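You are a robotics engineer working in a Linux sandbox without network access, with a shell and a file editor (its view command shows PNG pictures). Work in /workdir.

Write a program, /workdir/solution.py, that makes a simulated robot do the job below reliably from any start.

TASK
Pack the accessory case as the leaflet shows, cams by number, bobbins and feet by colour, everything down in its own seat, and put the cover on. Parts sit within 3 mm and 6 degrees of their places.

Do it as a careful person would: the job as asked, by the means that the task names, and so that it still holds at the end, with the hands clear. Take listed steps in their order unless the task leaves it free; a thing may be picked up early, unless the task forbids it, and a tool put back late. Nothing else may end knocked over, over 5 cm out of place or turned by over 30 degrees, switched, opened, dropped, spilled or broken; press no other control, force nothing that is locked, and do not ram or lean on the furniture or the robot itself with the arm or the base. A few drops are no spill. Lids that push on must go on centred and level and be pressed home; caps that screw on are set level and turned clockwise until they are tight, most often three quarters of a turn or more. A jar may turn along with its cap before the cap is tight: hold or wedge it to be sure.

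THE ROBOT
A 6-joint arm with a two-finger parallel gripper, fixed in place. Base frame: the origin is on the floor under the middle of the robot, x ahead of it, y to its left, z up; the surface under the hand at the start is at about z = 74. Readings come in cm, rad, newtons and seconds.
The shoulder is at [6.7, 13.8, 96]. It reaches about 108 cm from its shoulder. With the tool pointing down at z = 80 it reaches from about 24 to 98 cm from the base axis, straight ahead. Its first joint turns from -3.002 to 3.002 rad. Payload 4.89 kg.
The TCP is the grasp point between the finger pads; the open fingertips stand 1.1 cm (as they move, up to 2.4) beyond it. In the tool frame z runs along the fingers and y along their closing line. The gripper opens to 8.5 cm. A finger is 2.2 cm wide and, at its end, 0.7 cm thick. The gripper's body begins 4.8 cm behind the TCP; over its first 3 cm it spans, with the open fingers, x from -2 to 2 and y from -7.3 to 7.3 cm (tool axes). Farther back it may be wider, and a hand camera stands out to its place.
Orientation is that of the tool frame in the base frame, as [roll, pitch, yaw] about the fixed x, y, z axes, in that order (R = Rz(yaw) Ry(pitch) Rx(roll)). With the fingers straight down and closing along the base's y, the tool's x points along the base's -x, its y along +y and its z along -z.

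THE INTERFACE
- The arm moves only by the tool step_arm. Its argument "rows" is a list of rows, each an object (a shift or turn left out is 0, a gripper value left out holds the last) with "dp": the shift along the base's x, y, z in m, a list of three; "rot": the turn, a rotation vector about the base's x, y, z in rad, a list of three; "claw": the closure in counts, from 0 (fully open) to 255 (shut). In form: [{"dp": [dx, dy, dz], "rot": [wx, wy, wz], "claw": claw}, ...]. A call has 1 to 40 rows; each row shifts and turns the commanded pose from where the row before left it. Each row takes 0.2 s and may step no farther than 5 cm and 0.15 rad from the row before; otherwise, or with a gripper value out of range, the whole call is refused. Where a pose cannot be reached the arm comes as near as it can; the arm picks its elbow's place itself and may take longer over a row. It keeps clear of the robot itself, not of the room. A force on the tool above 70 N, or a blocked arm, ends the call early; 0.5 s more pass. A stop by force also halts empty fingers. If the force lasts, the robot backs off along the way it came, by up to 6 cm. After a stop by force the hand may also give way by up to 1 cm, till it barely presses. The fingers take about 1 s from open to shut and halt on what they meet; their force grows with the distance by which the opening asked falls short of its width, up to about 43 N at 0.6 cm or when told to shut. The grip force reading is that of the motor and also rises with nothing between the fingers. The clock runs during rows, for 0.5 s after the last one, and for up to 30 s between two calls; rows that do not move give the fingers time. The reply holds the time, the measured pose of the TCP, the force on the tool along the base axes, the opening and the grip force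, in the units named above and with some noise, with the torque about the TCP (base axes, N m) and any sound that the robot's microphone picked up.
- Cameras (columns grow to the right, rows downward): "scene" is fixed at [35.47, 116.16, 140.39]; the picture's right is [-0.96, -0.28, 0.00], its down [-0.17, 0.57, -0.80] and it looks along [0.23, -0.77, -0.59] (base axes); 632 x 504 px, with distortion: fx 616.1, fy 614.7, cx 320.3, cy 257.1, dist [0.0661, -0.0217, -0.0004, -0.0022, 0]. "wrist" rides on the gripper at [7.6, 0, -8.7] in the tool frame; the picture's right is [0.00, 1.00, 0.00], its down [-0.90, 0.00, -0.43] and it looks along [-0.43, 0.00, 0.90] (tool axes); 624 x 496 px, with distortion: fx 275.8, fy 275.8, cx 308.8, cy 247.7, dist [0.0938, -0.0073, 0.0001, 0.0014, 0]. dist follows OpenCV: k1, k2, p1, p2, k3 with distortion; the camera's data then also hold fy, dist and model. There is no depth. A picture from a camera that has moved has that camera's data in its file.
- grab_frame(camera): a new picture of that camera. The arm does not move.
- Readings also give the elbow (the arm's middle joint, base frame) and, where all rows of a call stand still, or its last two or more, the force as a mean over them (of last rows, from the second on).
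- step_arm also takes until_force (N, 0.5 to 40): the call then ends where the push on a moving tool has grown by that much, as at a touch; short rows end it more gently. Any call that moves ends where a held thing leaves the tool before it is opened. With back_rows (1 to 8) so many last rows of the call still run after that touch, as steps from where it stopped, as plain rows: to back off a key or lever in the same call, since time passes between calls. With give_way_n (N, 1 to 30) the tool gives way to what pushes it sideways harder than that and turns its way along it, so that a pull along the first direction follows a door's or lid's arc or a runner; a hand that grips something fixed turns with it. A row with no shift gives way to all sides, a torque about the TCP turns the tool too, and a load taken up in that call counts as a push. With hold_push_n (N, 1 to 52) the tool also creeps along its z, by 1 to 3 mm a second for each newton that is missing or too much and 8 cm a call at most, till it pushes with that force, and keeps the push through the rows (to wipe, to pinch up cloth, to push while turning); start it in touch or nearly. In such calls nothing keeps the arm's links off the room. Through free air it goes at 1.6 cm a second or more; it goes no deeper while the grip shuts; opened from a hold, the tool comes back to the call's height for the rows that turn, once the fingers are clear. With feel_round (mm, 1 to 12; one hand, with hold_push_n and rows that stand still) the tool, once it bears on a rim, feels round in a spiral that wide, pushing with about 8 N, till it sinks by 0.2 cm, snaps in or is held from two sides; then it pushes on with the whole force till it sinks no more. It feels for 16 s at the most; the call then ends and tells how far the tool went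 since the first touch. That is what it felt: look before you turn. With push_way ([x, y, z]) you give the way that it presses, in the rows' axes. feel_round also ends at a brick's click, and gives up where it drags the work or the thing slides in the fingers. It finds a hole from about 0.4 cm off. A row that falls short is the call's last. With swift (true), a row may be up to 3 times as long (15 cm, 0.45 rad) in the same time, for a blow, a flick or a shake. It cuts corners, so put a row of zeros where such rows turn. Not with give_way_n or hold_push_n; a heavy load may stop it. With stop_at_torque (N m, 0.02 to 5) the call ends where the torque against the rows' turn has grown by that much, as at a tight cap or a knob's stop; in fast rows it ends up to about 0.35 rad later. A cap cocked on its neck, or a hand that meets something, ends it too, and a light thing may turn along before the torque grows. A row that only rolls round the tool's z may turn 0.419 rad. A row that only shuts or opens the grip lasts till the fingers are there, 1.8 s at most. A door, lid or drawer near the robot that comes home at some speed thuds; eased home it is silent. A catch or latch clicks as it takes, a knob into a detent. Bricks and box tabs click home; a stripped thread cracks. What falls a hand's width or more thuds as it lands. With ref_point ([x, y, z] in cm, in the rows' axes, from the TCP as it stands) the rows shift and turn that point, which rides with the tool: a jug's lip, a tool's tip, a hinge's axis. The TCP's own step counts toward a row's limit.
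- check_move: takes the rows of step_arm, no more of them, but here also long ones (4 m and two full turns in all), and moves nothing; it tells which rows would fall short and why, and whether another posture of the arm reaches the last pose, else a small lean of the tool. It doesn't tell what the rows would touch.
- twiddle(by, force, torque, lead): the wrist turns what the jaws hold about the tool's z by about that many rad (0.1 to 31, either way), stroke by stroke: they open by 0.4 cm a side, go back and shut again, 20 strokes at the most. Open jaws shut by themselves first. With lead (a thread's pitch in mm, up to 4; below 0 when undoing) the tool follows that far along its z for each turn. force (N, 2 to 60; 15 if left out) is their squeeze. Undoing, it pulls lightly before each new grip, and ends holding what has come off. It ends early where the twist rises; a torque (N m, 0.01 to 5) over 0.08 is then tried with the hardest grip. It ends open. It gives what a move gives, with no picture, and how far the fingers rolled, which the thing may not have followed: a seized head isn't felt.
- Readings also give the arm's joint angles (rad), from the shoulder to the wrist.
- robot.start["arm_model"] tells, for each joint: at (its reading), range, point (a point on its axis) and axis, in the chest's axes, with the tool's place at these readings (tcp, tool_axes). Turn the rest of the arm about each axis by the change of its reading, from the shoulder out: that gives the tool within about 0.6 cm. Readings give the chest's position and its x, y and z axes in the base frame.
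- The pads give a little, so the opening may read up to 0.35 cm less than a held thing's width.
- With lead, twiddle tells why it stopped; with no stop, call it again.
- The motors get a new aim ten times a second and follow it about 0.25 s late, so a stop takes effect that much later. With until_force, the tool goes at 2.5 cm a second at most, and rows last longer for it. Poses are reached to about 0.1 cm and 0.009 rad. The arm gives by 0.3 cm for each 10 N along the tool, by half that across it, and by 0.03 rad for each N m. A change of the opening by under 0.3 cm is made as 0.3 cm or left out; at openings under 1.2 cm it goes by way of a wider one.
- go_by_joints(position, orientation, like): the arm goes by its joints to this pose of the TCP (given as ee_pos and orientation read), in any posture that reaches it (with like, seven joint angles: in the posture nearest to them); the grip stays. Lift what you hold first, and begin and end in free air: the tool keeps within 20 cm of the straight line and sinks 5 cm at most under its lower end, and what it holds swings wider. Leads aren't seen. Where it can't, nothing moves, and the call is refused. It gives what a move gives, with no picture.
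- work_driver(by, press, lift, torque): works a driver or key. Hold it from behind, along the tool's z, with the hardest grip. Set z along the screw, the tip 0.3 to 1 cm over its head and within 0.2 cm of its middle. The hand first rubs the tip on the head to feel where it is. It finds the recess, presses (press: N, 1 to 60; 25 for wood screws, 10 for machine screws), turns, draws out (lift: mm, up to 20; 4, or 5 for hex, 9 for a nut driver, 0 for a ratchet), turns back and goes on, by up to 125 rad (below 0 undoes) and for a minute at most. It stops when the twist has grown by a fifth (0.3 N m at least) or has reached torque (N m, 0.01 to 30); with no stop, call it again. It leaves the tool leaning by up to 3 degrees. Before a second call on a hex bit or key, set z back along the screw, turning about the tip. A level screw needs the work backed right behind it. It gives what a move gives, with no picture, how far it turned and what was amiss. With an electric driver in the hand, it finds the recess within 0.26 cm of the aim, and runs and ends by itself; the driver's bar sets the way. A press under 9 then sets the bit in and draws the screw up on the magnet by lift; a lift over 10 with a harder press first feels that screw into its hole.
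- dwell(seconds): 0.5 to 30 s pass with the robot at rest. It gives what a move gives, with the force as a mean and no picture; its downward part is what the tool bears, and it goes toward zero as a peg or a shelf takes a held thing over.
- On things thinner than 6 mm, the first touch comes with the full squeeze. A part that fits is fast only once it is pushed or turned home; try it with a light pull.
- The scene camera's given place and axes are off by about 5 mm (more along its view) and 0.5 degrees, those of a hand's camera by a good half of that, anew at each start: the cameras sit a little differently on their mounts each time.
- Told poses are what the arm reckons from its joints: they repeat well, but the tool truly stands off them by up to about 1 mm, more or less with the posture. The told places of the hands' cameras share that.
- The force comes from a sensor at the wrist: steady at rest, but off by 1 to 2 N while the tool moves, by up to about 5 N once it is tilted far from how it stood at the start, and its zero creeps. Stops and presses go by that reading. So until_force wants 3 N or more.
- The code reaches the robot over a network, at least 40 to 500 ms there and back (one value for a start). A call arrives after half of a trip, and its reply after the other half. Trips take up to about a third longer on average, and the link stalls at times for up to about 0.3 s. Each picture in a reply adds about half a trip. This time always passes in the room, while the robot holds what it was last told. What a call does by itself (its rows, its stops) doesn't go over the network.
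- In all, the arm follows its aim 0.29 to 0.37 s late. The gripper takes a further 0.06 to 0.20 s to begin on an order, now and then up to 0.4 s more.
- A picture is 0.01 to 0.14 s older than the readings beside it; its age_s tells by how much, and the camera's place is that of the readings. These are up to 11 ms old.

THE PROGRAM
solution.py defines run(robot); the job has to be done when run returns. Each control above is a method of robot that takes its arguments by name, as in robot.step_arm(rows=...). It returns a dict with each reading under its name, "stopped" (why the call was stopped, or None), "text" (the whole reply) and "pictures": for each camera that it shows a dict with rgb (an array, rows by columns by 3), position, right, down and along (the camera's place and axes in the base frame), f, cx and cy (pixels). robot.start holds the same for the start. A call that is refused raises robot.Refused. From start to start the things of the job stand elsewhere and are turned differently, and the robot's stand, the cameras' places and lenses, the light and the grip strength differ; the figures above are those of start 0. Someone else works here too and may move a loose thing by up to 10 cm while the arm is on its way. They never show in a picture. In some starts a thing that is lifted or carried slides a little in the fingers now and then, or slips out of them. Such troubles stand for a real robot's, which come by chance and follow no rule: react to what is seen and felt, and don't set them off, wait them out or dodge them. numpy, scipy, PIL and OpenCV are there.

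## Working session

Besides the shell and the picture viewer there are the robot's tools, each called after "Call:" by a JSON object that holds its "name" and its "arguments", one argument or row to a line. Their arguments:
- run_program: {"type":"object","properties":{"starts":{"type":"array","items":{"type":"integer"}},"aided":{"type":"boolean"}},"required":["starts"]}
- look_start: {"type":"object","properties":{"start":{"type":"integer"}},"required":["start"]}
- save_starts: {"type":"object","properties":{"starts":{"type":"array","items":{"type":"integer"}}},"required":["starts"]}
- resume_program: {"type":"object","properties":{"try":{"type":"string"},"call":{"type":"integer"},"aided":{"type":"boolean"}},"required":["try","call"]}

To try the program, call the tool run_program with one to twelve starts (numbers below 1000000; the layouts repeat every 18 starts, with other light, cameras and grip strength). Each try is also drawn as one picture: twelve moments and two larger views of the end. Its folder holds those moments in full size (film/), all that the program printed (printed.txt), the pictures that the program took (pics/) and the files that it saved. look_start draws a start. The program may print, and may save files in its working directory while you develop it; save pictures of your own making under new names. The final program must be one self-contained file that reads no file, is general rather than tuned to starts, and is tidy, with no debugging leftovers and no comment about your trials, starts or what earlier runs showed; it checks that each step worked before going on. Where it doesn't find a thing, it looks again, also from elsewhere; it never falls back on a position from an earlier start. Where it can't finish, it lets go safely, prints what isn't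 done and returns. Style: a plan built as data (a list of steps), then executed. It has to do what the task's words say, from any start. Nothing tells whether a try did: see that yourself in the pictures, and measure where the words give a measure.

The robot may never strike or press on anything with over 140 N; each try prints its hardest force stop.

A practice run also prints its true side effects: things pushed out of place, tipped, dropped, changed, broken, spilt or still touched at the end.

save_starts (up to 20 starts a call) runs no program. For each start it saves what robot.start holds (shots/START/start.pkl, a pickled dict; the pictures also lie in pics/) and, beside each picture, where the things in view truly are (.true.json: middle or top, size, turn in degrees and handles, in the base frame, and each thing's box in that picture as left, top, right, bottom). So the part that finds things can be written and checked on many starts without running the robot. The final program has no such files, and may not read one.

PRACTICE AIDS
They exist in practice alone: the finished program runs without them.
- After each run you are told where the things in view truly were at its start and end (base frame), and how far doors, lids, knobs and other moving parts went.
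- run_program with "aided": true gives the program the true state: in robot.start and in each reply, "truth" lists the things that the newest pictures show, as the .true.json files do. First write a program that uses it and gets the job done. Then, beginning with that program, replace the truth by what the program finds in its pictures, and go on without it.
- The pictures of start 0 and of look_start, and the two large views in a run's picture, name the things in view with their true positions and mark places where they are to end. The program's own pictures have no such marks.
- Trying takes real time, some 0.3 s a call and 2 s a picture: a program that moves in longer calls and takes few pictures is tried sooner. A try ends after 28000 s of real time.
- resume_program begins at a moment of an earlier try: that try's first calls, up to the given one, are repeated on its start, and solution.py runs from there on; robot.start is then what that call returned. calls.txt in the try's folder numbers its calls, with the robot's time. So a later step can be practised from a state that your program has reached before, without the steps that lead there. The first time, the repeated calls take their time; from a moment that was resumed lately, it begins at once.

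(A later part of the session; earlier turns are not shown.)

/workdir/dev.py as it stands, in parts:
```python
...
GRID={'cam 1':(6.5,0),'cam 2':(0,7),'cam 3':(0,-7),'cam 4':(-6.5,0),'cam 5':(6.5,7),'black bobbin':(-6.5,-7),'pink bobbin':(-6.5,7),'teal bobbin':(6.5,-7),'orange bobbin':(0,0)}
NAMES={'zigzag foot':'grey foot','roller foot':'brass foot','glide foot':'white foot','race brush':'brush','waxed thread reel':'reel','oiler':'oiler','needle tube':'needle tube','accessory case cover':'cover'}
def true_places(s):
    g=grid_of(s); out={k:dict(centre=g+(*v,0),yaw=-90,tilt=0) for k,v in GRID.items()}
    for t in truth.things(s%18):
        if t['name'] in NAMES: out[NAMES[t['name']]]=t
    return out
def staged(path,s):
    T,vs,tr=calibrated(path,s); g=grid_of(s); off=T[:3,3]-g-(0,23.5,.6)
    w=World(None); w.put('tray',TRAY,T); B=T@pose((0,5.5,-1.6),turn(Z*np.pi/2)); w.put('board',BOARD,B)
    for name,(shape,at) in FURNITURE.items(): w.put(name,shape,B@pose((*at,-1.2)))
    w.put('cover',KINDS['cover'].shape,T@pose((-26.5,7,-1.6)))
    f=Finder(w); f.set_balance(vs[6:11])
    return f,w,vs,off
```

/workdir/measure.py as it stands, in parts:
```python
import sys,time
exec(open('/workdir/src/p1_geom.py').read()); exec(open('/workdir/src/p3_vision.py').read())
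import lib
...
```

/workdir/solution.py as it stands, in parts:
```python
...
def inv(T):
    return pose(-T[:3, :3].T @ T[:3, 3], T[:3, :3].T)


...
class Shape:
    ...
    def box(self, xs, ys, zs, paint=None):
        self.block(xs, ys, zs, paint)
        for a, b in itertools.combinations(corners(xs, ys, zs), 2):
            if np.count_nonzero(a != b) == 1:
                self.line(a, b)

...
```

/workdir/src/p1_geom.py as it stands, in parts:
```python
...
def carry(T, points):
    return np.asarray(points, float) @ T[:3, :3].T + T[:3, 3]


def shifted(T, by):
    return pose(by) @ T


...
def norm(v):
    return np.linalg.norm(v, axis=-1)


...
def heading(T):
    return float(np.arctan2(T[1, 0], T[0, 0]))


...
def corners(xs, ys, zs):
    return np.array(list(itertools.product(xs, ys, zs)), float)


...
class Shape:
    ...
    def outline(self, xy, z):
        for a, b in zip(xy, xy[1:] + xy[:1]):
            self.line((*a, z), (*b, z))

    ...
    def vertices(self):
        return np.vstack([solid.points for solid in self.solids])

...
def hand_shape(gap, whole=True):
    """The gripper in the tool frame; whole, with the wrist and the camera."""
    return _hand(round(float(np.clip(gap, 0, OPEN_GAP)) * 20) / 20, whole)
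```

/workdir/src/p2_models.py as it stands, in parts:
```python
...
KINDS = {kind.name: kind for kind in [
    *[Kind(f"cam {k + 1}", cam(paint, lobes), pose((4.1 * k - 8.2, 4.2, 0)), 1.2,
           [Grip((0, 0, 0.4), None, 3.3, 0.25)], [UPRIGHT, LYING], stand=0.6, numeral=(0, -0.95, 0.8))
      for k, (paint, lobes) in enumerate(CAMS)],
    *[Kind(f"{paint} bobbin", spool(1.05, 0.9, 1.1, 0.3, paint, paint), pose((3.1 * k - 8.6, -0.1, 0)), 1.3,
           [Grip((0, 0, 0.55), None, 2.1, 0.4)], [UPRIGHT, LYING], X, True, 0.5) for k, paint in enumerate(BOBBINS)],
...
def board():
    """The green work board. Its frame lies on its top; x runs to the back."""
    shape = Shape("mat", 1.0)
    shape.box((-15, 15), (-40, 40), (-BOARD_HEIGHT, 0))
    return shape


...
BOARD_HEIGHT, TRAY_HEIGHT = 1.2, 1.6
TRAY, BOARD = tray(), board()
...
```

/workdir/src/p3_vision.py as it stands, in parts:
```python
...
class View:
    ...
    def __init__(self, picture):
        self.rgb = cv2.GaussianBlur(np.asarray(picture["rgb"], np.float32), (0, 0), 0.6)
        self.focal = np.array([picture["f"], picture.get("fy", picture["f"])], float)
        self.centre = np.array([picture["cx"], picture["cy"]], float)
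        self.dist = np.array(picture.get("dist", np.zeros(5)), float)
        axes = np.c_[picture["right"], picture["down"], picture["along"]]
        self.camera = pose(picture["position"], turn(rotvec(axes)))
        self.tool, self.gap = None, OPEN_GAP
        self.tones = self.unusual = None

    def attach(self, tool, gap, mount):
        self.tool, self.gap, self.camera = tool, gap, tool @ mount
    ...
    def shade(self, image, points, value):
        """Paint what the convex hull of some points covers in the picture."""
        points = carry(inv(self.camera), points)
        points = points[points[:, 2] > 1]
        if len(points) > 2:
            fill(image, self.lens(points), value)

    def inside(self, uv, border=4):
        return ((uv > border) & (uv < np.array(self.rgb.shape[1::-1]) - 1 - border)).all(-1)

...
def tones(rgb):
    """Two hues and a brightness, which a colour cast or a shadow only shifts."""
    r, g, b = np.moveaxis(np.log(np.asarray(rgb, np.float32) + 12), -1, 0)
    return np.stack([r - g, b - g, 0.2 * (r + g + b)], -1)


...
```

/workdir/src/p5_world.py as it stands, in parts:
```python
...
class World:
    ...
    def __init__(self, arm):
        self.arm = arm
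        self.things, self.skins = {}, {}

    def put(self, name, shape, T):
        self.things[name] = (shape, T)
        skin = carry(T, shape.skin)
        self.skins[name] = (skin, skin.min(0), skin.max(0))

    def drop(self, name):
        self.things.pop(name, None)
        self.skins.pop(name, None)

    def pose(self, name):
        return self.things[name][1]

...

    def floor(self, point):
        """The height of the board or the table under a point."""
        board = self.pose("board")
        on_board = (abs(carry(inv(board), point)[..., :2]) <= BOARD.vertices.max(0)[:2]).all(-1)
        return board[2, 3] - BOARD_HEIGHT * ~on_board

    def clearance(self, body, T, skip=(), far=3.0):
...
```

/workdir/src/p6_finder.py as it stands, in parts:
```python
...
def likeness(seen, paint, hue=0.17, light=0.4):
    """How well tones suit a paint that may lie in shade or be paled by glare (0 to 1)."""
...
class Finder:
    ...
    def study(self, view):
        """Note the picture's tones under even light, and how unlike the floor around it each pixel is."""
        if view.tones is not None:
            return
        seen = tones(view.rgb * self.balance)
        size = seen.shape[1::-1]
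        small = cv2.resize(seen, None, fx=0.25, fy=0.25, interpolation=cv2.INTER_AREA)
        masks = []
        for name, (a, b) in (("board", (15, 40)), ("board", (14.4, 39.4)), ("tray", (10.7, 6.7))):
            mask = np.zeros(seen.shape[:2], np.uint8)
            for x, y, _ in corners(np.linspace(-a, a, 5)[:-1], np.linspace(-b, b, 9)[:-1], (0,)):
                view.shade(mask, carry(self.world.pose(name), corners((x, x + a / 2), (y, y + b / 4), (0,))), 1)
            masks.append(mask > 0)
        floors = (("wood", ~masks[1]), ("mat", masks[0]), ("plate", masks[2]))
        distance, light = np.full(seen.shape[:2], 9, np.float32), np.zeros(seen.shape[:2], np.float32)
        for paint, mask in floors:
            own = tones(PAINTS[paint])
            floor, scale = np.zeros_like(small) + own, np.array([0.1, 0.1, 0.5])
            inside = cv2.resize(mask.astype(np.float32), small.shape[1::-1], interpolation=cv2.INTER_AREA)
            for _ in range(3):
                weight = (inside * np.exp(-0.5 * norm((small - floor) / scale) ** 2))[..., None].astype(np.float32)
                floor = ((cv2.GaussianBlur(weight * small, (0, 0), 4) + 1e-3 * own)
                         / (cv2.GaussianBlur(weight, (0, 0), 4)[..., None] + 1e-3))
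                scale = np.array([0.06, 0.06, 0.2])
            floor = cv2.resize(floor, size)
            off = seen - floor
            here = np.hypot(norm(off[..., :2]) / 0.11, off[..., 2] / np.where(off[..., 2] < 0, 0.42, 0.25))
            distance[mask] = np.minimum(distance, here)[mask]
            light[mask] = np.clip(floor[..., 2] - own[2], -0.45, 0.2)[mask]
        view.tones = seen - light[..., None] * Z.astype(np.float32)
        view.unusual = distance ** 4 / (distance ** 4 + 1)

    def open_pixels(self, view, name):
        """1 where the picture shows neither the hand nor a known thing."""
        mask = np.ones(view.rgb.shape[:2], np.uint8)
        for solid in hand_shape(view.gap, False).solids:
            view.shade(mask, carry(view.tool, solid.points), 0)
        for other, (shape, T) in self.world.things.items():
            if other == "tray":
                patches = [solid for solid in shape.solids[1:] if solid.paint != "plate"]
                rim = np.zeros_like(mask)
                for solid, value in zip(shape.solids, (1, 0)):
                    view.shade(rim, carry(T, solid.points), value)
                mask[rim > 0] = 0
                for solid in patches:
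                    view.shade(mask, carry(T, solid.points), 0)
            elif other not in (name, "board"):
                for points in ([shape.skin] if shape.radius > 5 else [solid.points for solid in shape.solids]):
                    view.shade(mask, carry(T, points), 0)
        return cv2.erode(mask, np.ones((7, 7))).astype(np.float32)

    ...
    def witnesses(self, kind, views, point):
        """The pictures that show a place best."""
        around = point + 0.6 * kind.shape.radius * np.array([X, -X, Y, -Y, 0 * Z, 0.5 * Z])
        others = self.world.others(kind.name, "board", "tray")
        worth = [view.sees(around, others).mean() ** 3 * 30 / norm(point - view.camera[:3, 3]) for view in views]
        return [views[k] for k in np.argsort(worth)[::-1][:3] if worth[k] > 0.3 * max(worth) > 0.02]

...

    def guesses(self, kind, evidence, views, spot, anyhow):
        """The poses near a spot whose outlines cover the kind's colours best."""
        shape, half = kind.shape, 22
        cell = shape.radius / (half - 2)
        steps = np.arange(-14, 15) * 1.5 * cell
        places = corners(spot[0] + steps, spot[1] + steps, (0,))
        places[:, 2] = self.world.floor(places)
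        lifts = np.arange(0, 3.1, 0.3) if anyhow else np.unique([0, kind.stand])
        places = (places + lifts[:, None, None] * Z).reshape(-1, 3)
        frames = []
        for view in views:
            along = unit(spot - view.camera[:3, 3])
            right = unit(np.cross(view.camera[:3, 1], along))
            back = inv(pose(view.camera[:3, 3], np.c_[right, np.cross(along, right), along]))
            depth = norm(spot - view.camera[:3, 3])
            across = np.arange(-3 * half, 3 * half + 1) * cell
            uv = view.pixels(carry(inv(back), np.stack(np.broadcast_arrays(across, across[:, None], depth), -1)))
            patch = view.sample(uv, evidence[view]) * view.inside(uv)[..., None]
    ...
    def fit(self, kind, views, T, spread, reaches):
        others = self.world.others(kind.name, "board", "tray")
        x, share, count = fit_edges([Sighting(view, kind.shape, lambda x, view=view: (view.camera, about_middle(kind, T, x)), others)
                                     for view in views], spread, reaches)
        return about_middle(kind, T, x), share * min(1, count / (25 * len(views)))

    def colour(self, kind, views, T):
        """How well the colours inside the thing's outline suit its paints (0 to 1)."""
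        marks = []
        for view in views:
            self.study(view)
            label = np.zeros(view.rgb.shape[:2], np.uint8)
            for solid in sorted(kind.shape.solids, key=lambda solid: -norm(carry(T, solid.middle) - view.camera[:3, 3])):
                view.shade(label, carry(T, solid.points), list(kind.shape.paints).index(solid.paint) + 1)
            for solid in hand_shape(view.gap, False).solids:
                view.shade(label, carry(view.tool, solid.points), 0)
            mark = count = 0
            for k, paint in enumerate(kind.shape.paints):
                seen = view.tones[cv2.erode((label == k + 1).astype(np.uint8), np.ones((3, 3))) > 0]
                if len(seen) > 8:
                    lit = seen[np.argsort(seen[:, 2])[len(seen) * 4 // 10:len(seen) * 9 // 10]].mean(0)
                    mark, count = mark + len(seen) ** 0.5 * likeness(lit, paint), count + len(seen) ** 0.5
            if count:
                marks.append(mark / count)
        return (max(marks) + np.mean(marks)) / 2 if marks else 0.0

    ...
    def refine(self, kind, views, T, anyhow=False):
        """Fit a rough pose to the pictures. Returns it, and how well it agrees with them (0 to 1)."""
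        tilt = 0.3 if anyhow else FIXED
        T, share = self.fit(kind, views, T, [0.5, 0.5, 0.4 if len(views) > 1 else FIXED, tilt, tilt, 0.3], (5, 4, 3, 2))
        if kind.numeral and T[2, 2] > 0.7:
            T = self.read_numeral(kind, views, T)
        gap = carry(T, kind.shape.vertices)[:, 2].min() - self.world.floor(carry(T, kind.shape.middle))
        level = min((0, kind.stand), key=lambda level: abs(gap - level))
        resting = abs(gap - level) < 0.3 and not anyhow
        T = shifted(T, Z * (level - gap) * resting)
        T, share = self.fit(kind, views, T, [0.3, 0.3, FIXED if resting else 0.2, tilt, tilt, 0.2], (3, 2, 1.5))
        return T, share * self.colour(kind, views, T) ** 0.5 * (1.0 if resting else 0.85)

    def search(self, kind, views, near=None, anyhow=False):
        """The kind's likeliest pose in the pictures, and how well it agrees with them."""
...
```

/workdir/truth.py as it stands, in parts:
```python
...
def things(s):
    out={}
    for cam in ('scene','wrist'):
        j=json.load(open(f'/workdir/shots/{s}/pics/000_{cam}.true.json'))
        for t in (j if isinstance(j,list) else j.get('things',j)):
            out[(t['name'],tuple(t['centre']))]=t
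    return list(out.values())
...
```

View /workdir/pics/t.png

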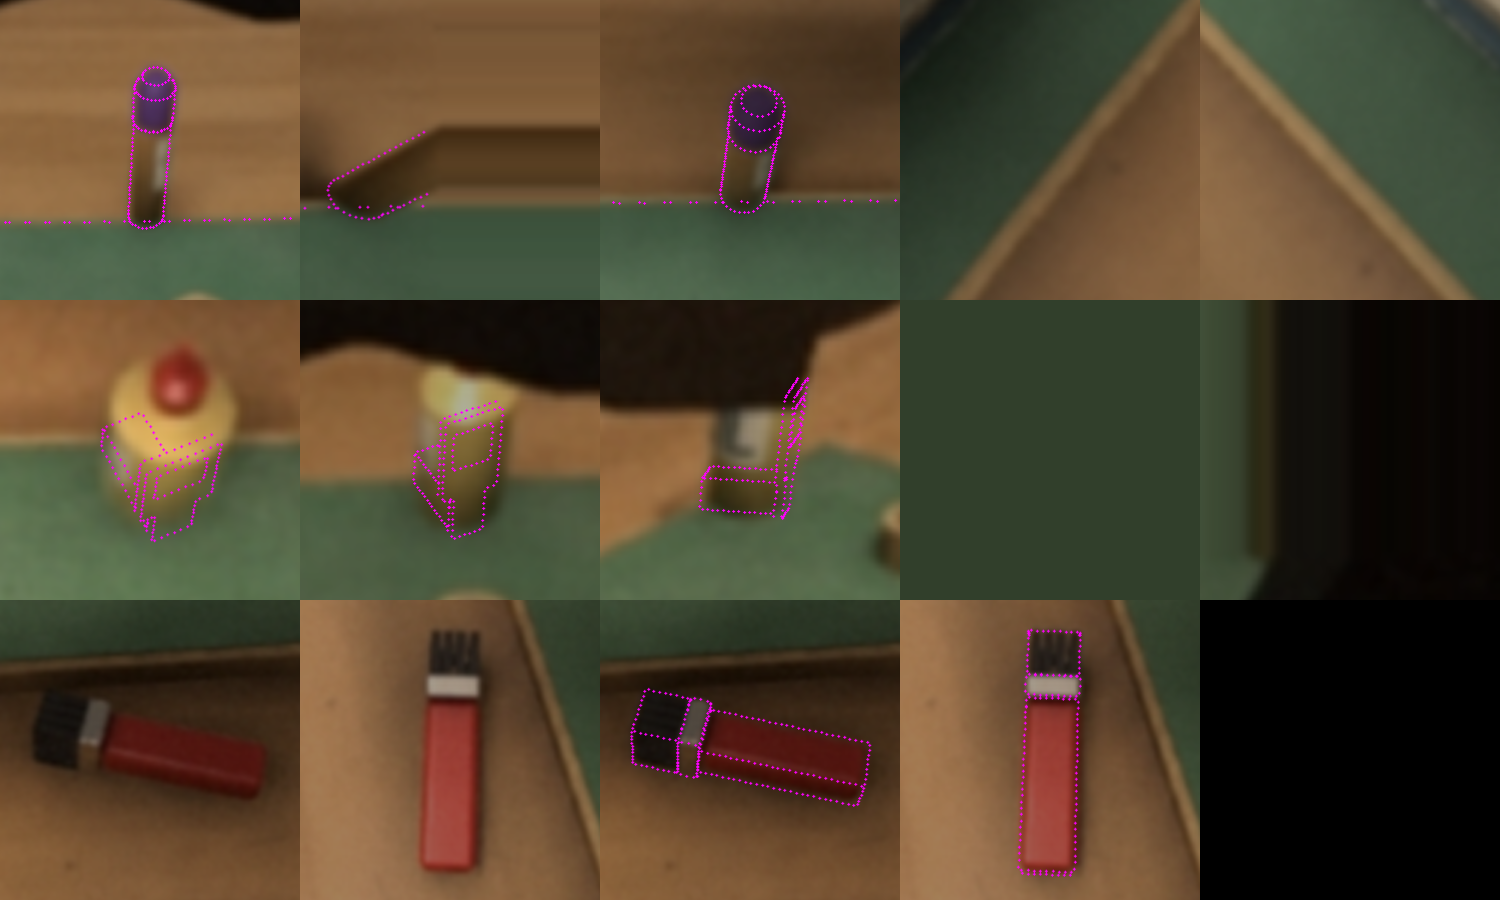

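```bash
cd /workdir && python3 - <<'E'
s=open('/workdir/src/p2_models.py').read()
s=s.replace('''    shape.box((-15, 15), (-40, 40), (-BOARD_HEIGHT, 0))
''','''    shape.box((-15.45, 15.45), (-39.95, 39.95), (-BOARD_HEIGHT, 0))
    shape.outline([(15.15, 39.65), (-15.15, 39.65), (-15.15, -39.65), (15.15, -39.65)], 0)
''')
open('/workdir/src/p2_models.py','w').write(s)
s=open('/workdir/src/p5_world.py').read()
s=s.replace('''    def floor(self, point):
        """The height of the board or the table under a point."""
        board = self.pose("board")
        on_board = (abs(carry(inv(board), point)[..., :2]) <= BOARD.vertices.max(0)[:2]).all(-1)
        return board[2, 3] - BOARD_HEIGHT * ~on_board
''','''    def floors(self, point, radius):
        """The heights of the board and the table, as far as they lie within a radius of a point."""
        board = self.pose("board")
        outside = (abs(carry(inv(board), point)) - BOARD.vertices.max(0))[:2].max()
        return [board[2, 3]] * int(outside < radius) + [board[2, 3] - BOARD_HEIGHT] * int(outside > -radius)
''')
open('/workdir/src/p5_world.py','w').write(s)
s=open('/workdir/src/p6_finder.py').read()
s=s.replace('''        places = corners(spot[0] + steps, spot[1] + steps, (0,))
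        places[:, 2] = self.world.floor(places)
        lifts = np.arange(0, 3.1, 0.3) if anyhow else np.unique([0, kind.stand])
        places = (places + lifts[:, None, None] * Z).reshape(-1, 3)
''','''        levels = self.levels(kind, spot, 3)
        places = corners(spot[0] + steps, spot[1] + steps, min(levels) + np.arange(0, 3.7, 0.3) if anyhow else levels)
''')
s=s.replace('''    def guesses(self''','''    def levels(self, kind, point, radius):
        """The heights at which the kind can rest about a point."""
        levels = self.world.floors(point, radius)
        return levels + [self.world.pose("board")[2, 3] + kind.stand] * (kind.stand > 0)

    def guesses(self''')
s=s.replace('''        gap = carry(T, kind.shape.vertices)[:, 2].min() - self.world.floor(carry(T, kind.shape.middle))
        level = min((0, kind.stand), key=lambda level: abs(gap - level))
        resting = abs(gap - level) < 0.3 and not anyhow
        T = shifted(T, Z * (level - gap) * resting)
''','''        bottom = carry(T, kind.shape.vertices)[:, 2].min()
        level = min(self.levels(kind, carry(T, kind.shape.middle), 1), key=lambda level: abs(level - bottom))
        resting = abs(level - bottom) < 0.3 and not anyhow
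        T = shifted(T, Z * (level - bottom) * resting)
''')
s=s.replace('''        return T, share * self.colour(kind, views, T) ** 0.5 * (1.0 if resting else 0.85)''','''        return T, (share * self.contrast(kind, views, T) * self.colour(kind, views, T)) ** 0.5 * (0.9 + 0.1 * resting) * share ** 0.25''')
a=s.index('        masks = []\n'); b=s.index('        floors = (')
s=s[:a]+'''        masks = []
        for name, a, b, z in (("board", 15.15, 39.65, 0), ("board", 15.0, 39.5, 0), ("tray", 10.7, 6.7, 0)):
            masks.append(view.area(self.world.pose(name), a, b, (z,)))
'''+s[b:]
s=s.replace('''        masks = []
        for name, a, b, z in (("board", 15.15, 39.65, 0), ("board", 15.0, 39.5, 0), ("tray", 10.7, 6.7, 0)):
            masks.append(view.area(self.world.pose(name), a, b, (z,)))
        floors = (("wood", ~masks[1]), ("mat", masks[0]), ("plate", masks[2]))
''','''        mat = view.area(self.world.pose("board"), 15.0, 39.5, (0,))
        board = view.area(self.world.pose("board"), 15.6, 40.1, (-BOARD_HEIGHT, 0))
        floors = (("wood", ~mat), ("mat", board), ("plate", view.area(self.world.pose("tray"), 10.7, 6.7, (0,))))
''')
s=s.replace('''        view.unusual = distance ** 4 / (distance ** 4 + 1)
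''','''        view.unusual = distance ** 4 / (distance ** 4 + 1)
        rim = board & ~mat
        view.unusual[rim] *= 1 - 0.7 * likeness(view.tones[rim], "wood", 0.2, 1.2)
''')
s=s.replace('''    def colour(self, kind, views, T):
        """How well the colours inside the thing's outline suit its paints (0 to 1)."""
        marks = []
        for view in views:
            self.study(view)
            label = np.zeros(view.rgb.shape[:2], np.uint8)
            for solid in sorted(kind.shape.solids, key=lambda solid: -norm(carry(T, solid.middle) - view.camera[:3, 3])):
                view.shade(label, carry(T, solid.points), list(kind.shape.paints).index(solid.paint) + 1)
            for solid in hand_shape(view.gap, False).solids:
                view.shade(label, carry(view.tool, solid.points), 0)
            mark = count = 0
''','''    def outline(self, kind, view, T):
        """A picture of the thing at this pose that holds the numbers of its paints, from 1."""
        self.study(view)
        label = np.zeros(view.rgb.shape[:2], np.uint8)
        for solid in sorted(kind.shape.solids, key=lambda solid: -norm(carry(T, solid.middle) - view.camera[:3, 3])):
            view.shade(label, carry(T, solid.points), list(kind.shape.paints).index(solid.paint) + 1)
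        return label

    def contrast(self, kind, views, T):
        """How much more unlike the floor the pictures are inside the thing's outline than just outside it."""
        marks = []
        for view in views:
            inside, free = np.minimum(self.outline(kind, view, T), 1), self.open_pixels(view, kind.name)
            around = cv2.dilate(inside, np.ones((13, 13))) - cv2.dilate(inside, np.ones((5, 5)))
            if (inside * free).sum() > 10:
                marks.append(np.average(view.unusual, weights=inside * free) - (view.unusual * free)[around > 0].mean())
        return max(0.0, np.mean(marks)) if marks else 0.0

    def colour(self, kind, views, T):
        """How well the colours inside the thing's outline suit its paints (0 to 1)."""
        marks = []
        for view in views:
            label = self.outline(kind, view, T)
            for solid in hand_shape(view.gap, False).solids:
                view.shade(label, carry(view.tool, solid.points), 0)
            mark = count = 0
''')
s=s.replace('''        """1 where the picture shows neither the hand nor a known thing."""
        mask = np.ones''','''        """1 where the picture shows neither the hand nor a known thing other than the one named."""
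        if view.free[0] != (name, self.world.changes):
            view.free = ((name, self.world.changes), self.mask(view, name))
        return view.free[1]

    def mask(self, view, name):
        mask = np.ones''')
open('/workdir/src/p6_finder.py','w').write(s)
s=open('/workdir/src/p3_vision.py').read()
s=s.replace('''    def inside(self''','''    def area(self, T, a, b, zs):
        """Which pixels show a flat box with the half sides a and b."""
        mask = np.zeros(self.rgb.shape[:2], np.uint8)
        for x, y, _ in corners(np.arange(-2, 2) * a / 2, np.arange(-4, 4) * b / 4, (0,)):
            self.shade(mask, carry(T, corners((x, x + a / 2), (y, y + b / 4), zs)), 1)
        return mask > 0

    def inside(self''').replace("        self.tones = self.unusual = None\n","        self.tones = self.unusual = None\n        self.free = (None, None)\n")
open('/workdir/src/p3_vision.py','w').write(s)
s=open('/workdir/src/p5_world.py').read()
s=s.replace("self.things, self.skins = {}, {}","self.things, self.skins, self.changes = {}, {}, 0").replace('''        self.things[name] = (shape, T)
''','''        self.changes += 1
        self.things[name] = (shape, T)
''').replace('''        self.things.pop(name, None)
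''','''        self.changes += 1
        self.things.pop(name, None)
''')
open('/workdir/src/p5_world.py','w').write(s)
E
cat > t_find.py <<'E'
exec(open('/workdir/dev.py').read())
for s in (8,13,1):
    f,w,vs,off=staged(f'runs/009_start{s}/log.pkl',s); tp=true_places(s); print(s)
    for n in ['reel','oiler','needle tube','brush']+list(GRID)+['brass foot','white foot','grey foot']:
        t=time.time(); k=KINDS[n]; P,sc=f.search(k,vs[:11])
        if P is None: print(n,'none'); continue
        c=carry(P,k.shape.middle); W=f.witnesses(k,vs[:11],c); t=time.time()-t
        w.put('x',k.shape,P); P2,s2=f.search(k,vs[:11]); w.drop('x')
        print('  %-14s %.2f (next %.2f) e%.2f f%.2f c%.2f'%(n,sc,s2,f.fit(k,W,P,[.1,.1,FIXED,FIXED,FIXED,.1],(1.5,))[1],f.contrast(k,W,P),f.colour(k,W,P)),'%.2f'%norm(c-off-tp[n]['centre']),'yaw %.0f/%.0f tilt %.0f/%.0f'%(np.degrees(heading(P)),tp[n]['yaw'],np.degrees(np.arccos(P[2,2])),tp[n]['tilt']),'%.1fs'%t)
        if sc>f.LIKELY: w.put(n,k.shape,P)
E
python3 t_find.py
```

```text
8
  reel           0.86 (next 0.00) e0.84 f0.97 c0.95 0.00 yaw -0/41 tilt 0/0 1.7s
  oiler          0.46 (next 0.22) e0.59 f0.61 c0.76 0.04 yaw 0/157 tilt 0/0 1.4s
  needle tube    0.69 (next 0.25) e0.72 f0.92 c0.85 0.04 yaw 0/-95 tilt 0/0 1.1s
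  brush          0.58 (next 0.04) e0.73 f0.88 c0.63 0.07 yaw 74/74 tilt 90/90 1.9s
  cam 1          0.80 (next 0.65) e0.79 f0.94 c0.97 0.03 yaw -90/-90 tilt 0/0 0.8s
  cam 2          0.76 (next 0.00) e0.74 f0.96 c0.95 0.04 yaw -89/-90 tilt 0/0 0.6s
  cam 3          0.57 (next 0.00) e0.79 f0.96 c0.91 0.02 yaw -90/-90 tilt 0/0 0.6s
  cam 4          0.72 (next 0.00) e0.71 f0.89 c0.98 0.06 yaw -89/-90 tilt 0/0 0.6s
  cam 5          0.78 (next 0.00) e0.76 f0.98 c1.00 0.03 yaw -90/-90 tilt 0/0 0.7s
  black bobbin   0.67 (next 0.00) e0.76 f0.74 c0.93 0.08 yaw 0/-90 tilt 0/0 0.7s
  pink bobbin    0.87 (next 0.00) e0.86 f0.93 c1.00 0.06 yaw -0/-90 tilt 0/0 0.6s
  teal bobbin    0.61 (next 0.00) e0.86 f0.97 c0.98 0.05 yaw 0/-90 tilt 0/0 0.6s
  orange bobbin  0.77 (next 0.22) e0.83 f0.96 c0.83 0.06 yaw -0/-90 tilt 0/0 0.9s
  brass foot     0.31 (next 0.27) e0.73 f0.84 c0.18 0.05 yaw 1/1 tilt 0/0 4.3s
  white foot     0.76 (next 0.65) e0.76 f0.88 c0.98 0.03 yaw -179/-177 tilt 0/0 1.2s
  grey foot      0.62 (next 0.36) e0.69 f0.79 c0.75 0.05 yaw -173/-174 tilt 0/0 1.0s
13
  reel           0.79 (next 0.00) e0.74 f0.98 c0.99 0.08 yaw 0/-54 tilt 0/0 1.6s
  oiler          0.67 (next 0.19) e0.67 f0.89 c0.92 0.07 yaw 0/-178 tilt 0/0 1.0s
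  needle tube    0.63 (next 0.18) e0.60 f0.88 c0.96 0.06 yaw 0/-90 tilt 0/0 0.8s
  brush          0.52 (next 0.08) e0.56 f0.85 c0.76 0.11 yaw 13/13 tilt 0/0 2.3s
  cam 1          0.67 (next 0.27) e0.62 f0.91 c1.00 0.02 yaw -89/-90 tilt 0/0 0.6s
  cam 2          0.62 (next 0.00) e0.70 f0.96 c0.97 0.05 yaw -89/-90 tilt 0/0 0.6s
  cam 3          0.71 (next 0.00) e0.69 f0.94 c0.93 0.03 yaw -89/-90 tilt 0/0 0.6s
  cam 4          0.64 (next 0.00) e0.62 f0.86 c0.99 0.05 yaw -90/-90 tilt 0/0 0.6s
  cam 5          0.67 (next 0.00) e0.61 f0.95 c1.00 0.03 yaw -90/-90 tilt 0/0 0.7s
  black bobbin   0.72 (next 0.00) e0.74 f0.82 c0.98 0.07 yaw 0/-90 tilt 0/0 0.7s
  pink bobbin    0.83 (next 0.00) e0.83 f0.93 c0.99 0.08 yaw -0/-90 tilt 0/0 0.6s
  teal bobbin    0.79 (next 0.00) e0.75 f0.97 c0.99 0.07 yaw 0/-90 tilt 0/0 1.0s
  orange bobbin  0.72 (next 0.00) e0.76 f0.95 c0.83 0.07 yaw -0/-90 tilt 0/0 0.7s
  brass foot     0.61 (next 0.22) e0.67 f0.93 c0.72 0.15 yaw -90/-90 tilt 0/0 2.8s
  white foot     0.68 (next 0.44) e0.65 f0.91 c0.96 0.07 yaw 134/137 tilt 0/0 1.5s
  grey foot      0.54 (next 0.20) e0.57 f0.71 c0.94 0.03 yaw 94/94 tilt 0/0 1.1s
1
  reel           0.82 (next 0.00) e0.81 f0.94 c0.99 0.04 yaw -0/41 tilt 0/0 1.6s
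  oiler          0.74 (next 0.15) e0.75 f0.92 c0.92 0.03 yaw -0/150 tilt 0/0 1.0s
  needle tube    0.22 (next 0.00) e0.27 f0.53 c0.66 6.88 yaw -136/-11 tilt 90/0 1.1s
  brush          0.66 (next 0.09) e0.74 f0.85 c0.81 0.02 yaw -93/-93 tilt 0/0 2.4s
  cam 1          0.78 (next 0.45) e0.75 f0.92 c0.99 0.02 yaw -89/-90 tilt 0/0 0.8s
  cam 2          0.69 (next 0.00) e0.68 f0.92 c0.92 0.04 yaw -90/-90 tilt 0/0 0.6s
  cam 3          0.77 (next 0.00) e0.77 f0.95 c0.94 0.03 yaw -89/-90 tilt 0/0 0.6s
  cam 4          0.68 (next 0.00) e0.66 f0.89 c0.99 0.03 yaw -90/-90 tilt 0/0 0.7s
  cam 5          0.75 (next 0.00) e0.72 f0.94 c1.00 0.06 yaw -90/-90 tilt 0/0 1.0s
  black bobbin   0.79 (next 0.00) e0.83 f0.83 c1.00 0.05 yaw 0/-90 tilt 0/0 0.7s
  pink bobbin    0.85 (next 0.00) e0.85 f0.94 c1.00 0.06 yaw -0/-90 tilt 0/0 0.7s
  teal bobbin    0.84 (next 0.00) e0.82 f0.95 c1.00 0.05 yaw 0/-90 tilt 0/0 1.0s
  orange bobbin  0.79 (next 0.22) e0.85 f0.96 c0.83 0.05 yaw -0/-90 tilt 0/0 0.8s
  brass foot     0.64 (next 0.25) e0.67 f0.86 c0.84 0.08 yaw 89/87 tilt 0/0 2.5s
  white foot     0.77 (next 0.66) e0.75 f0.91 c0.99 0.05 yaw -48/-48 tilt 0/0 1.4s
  grey foot      0.49 (next 0.32) e0.66 f0.66 c0.67 0.05 yaw 122/122 tilt 99/99 1.4s
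```

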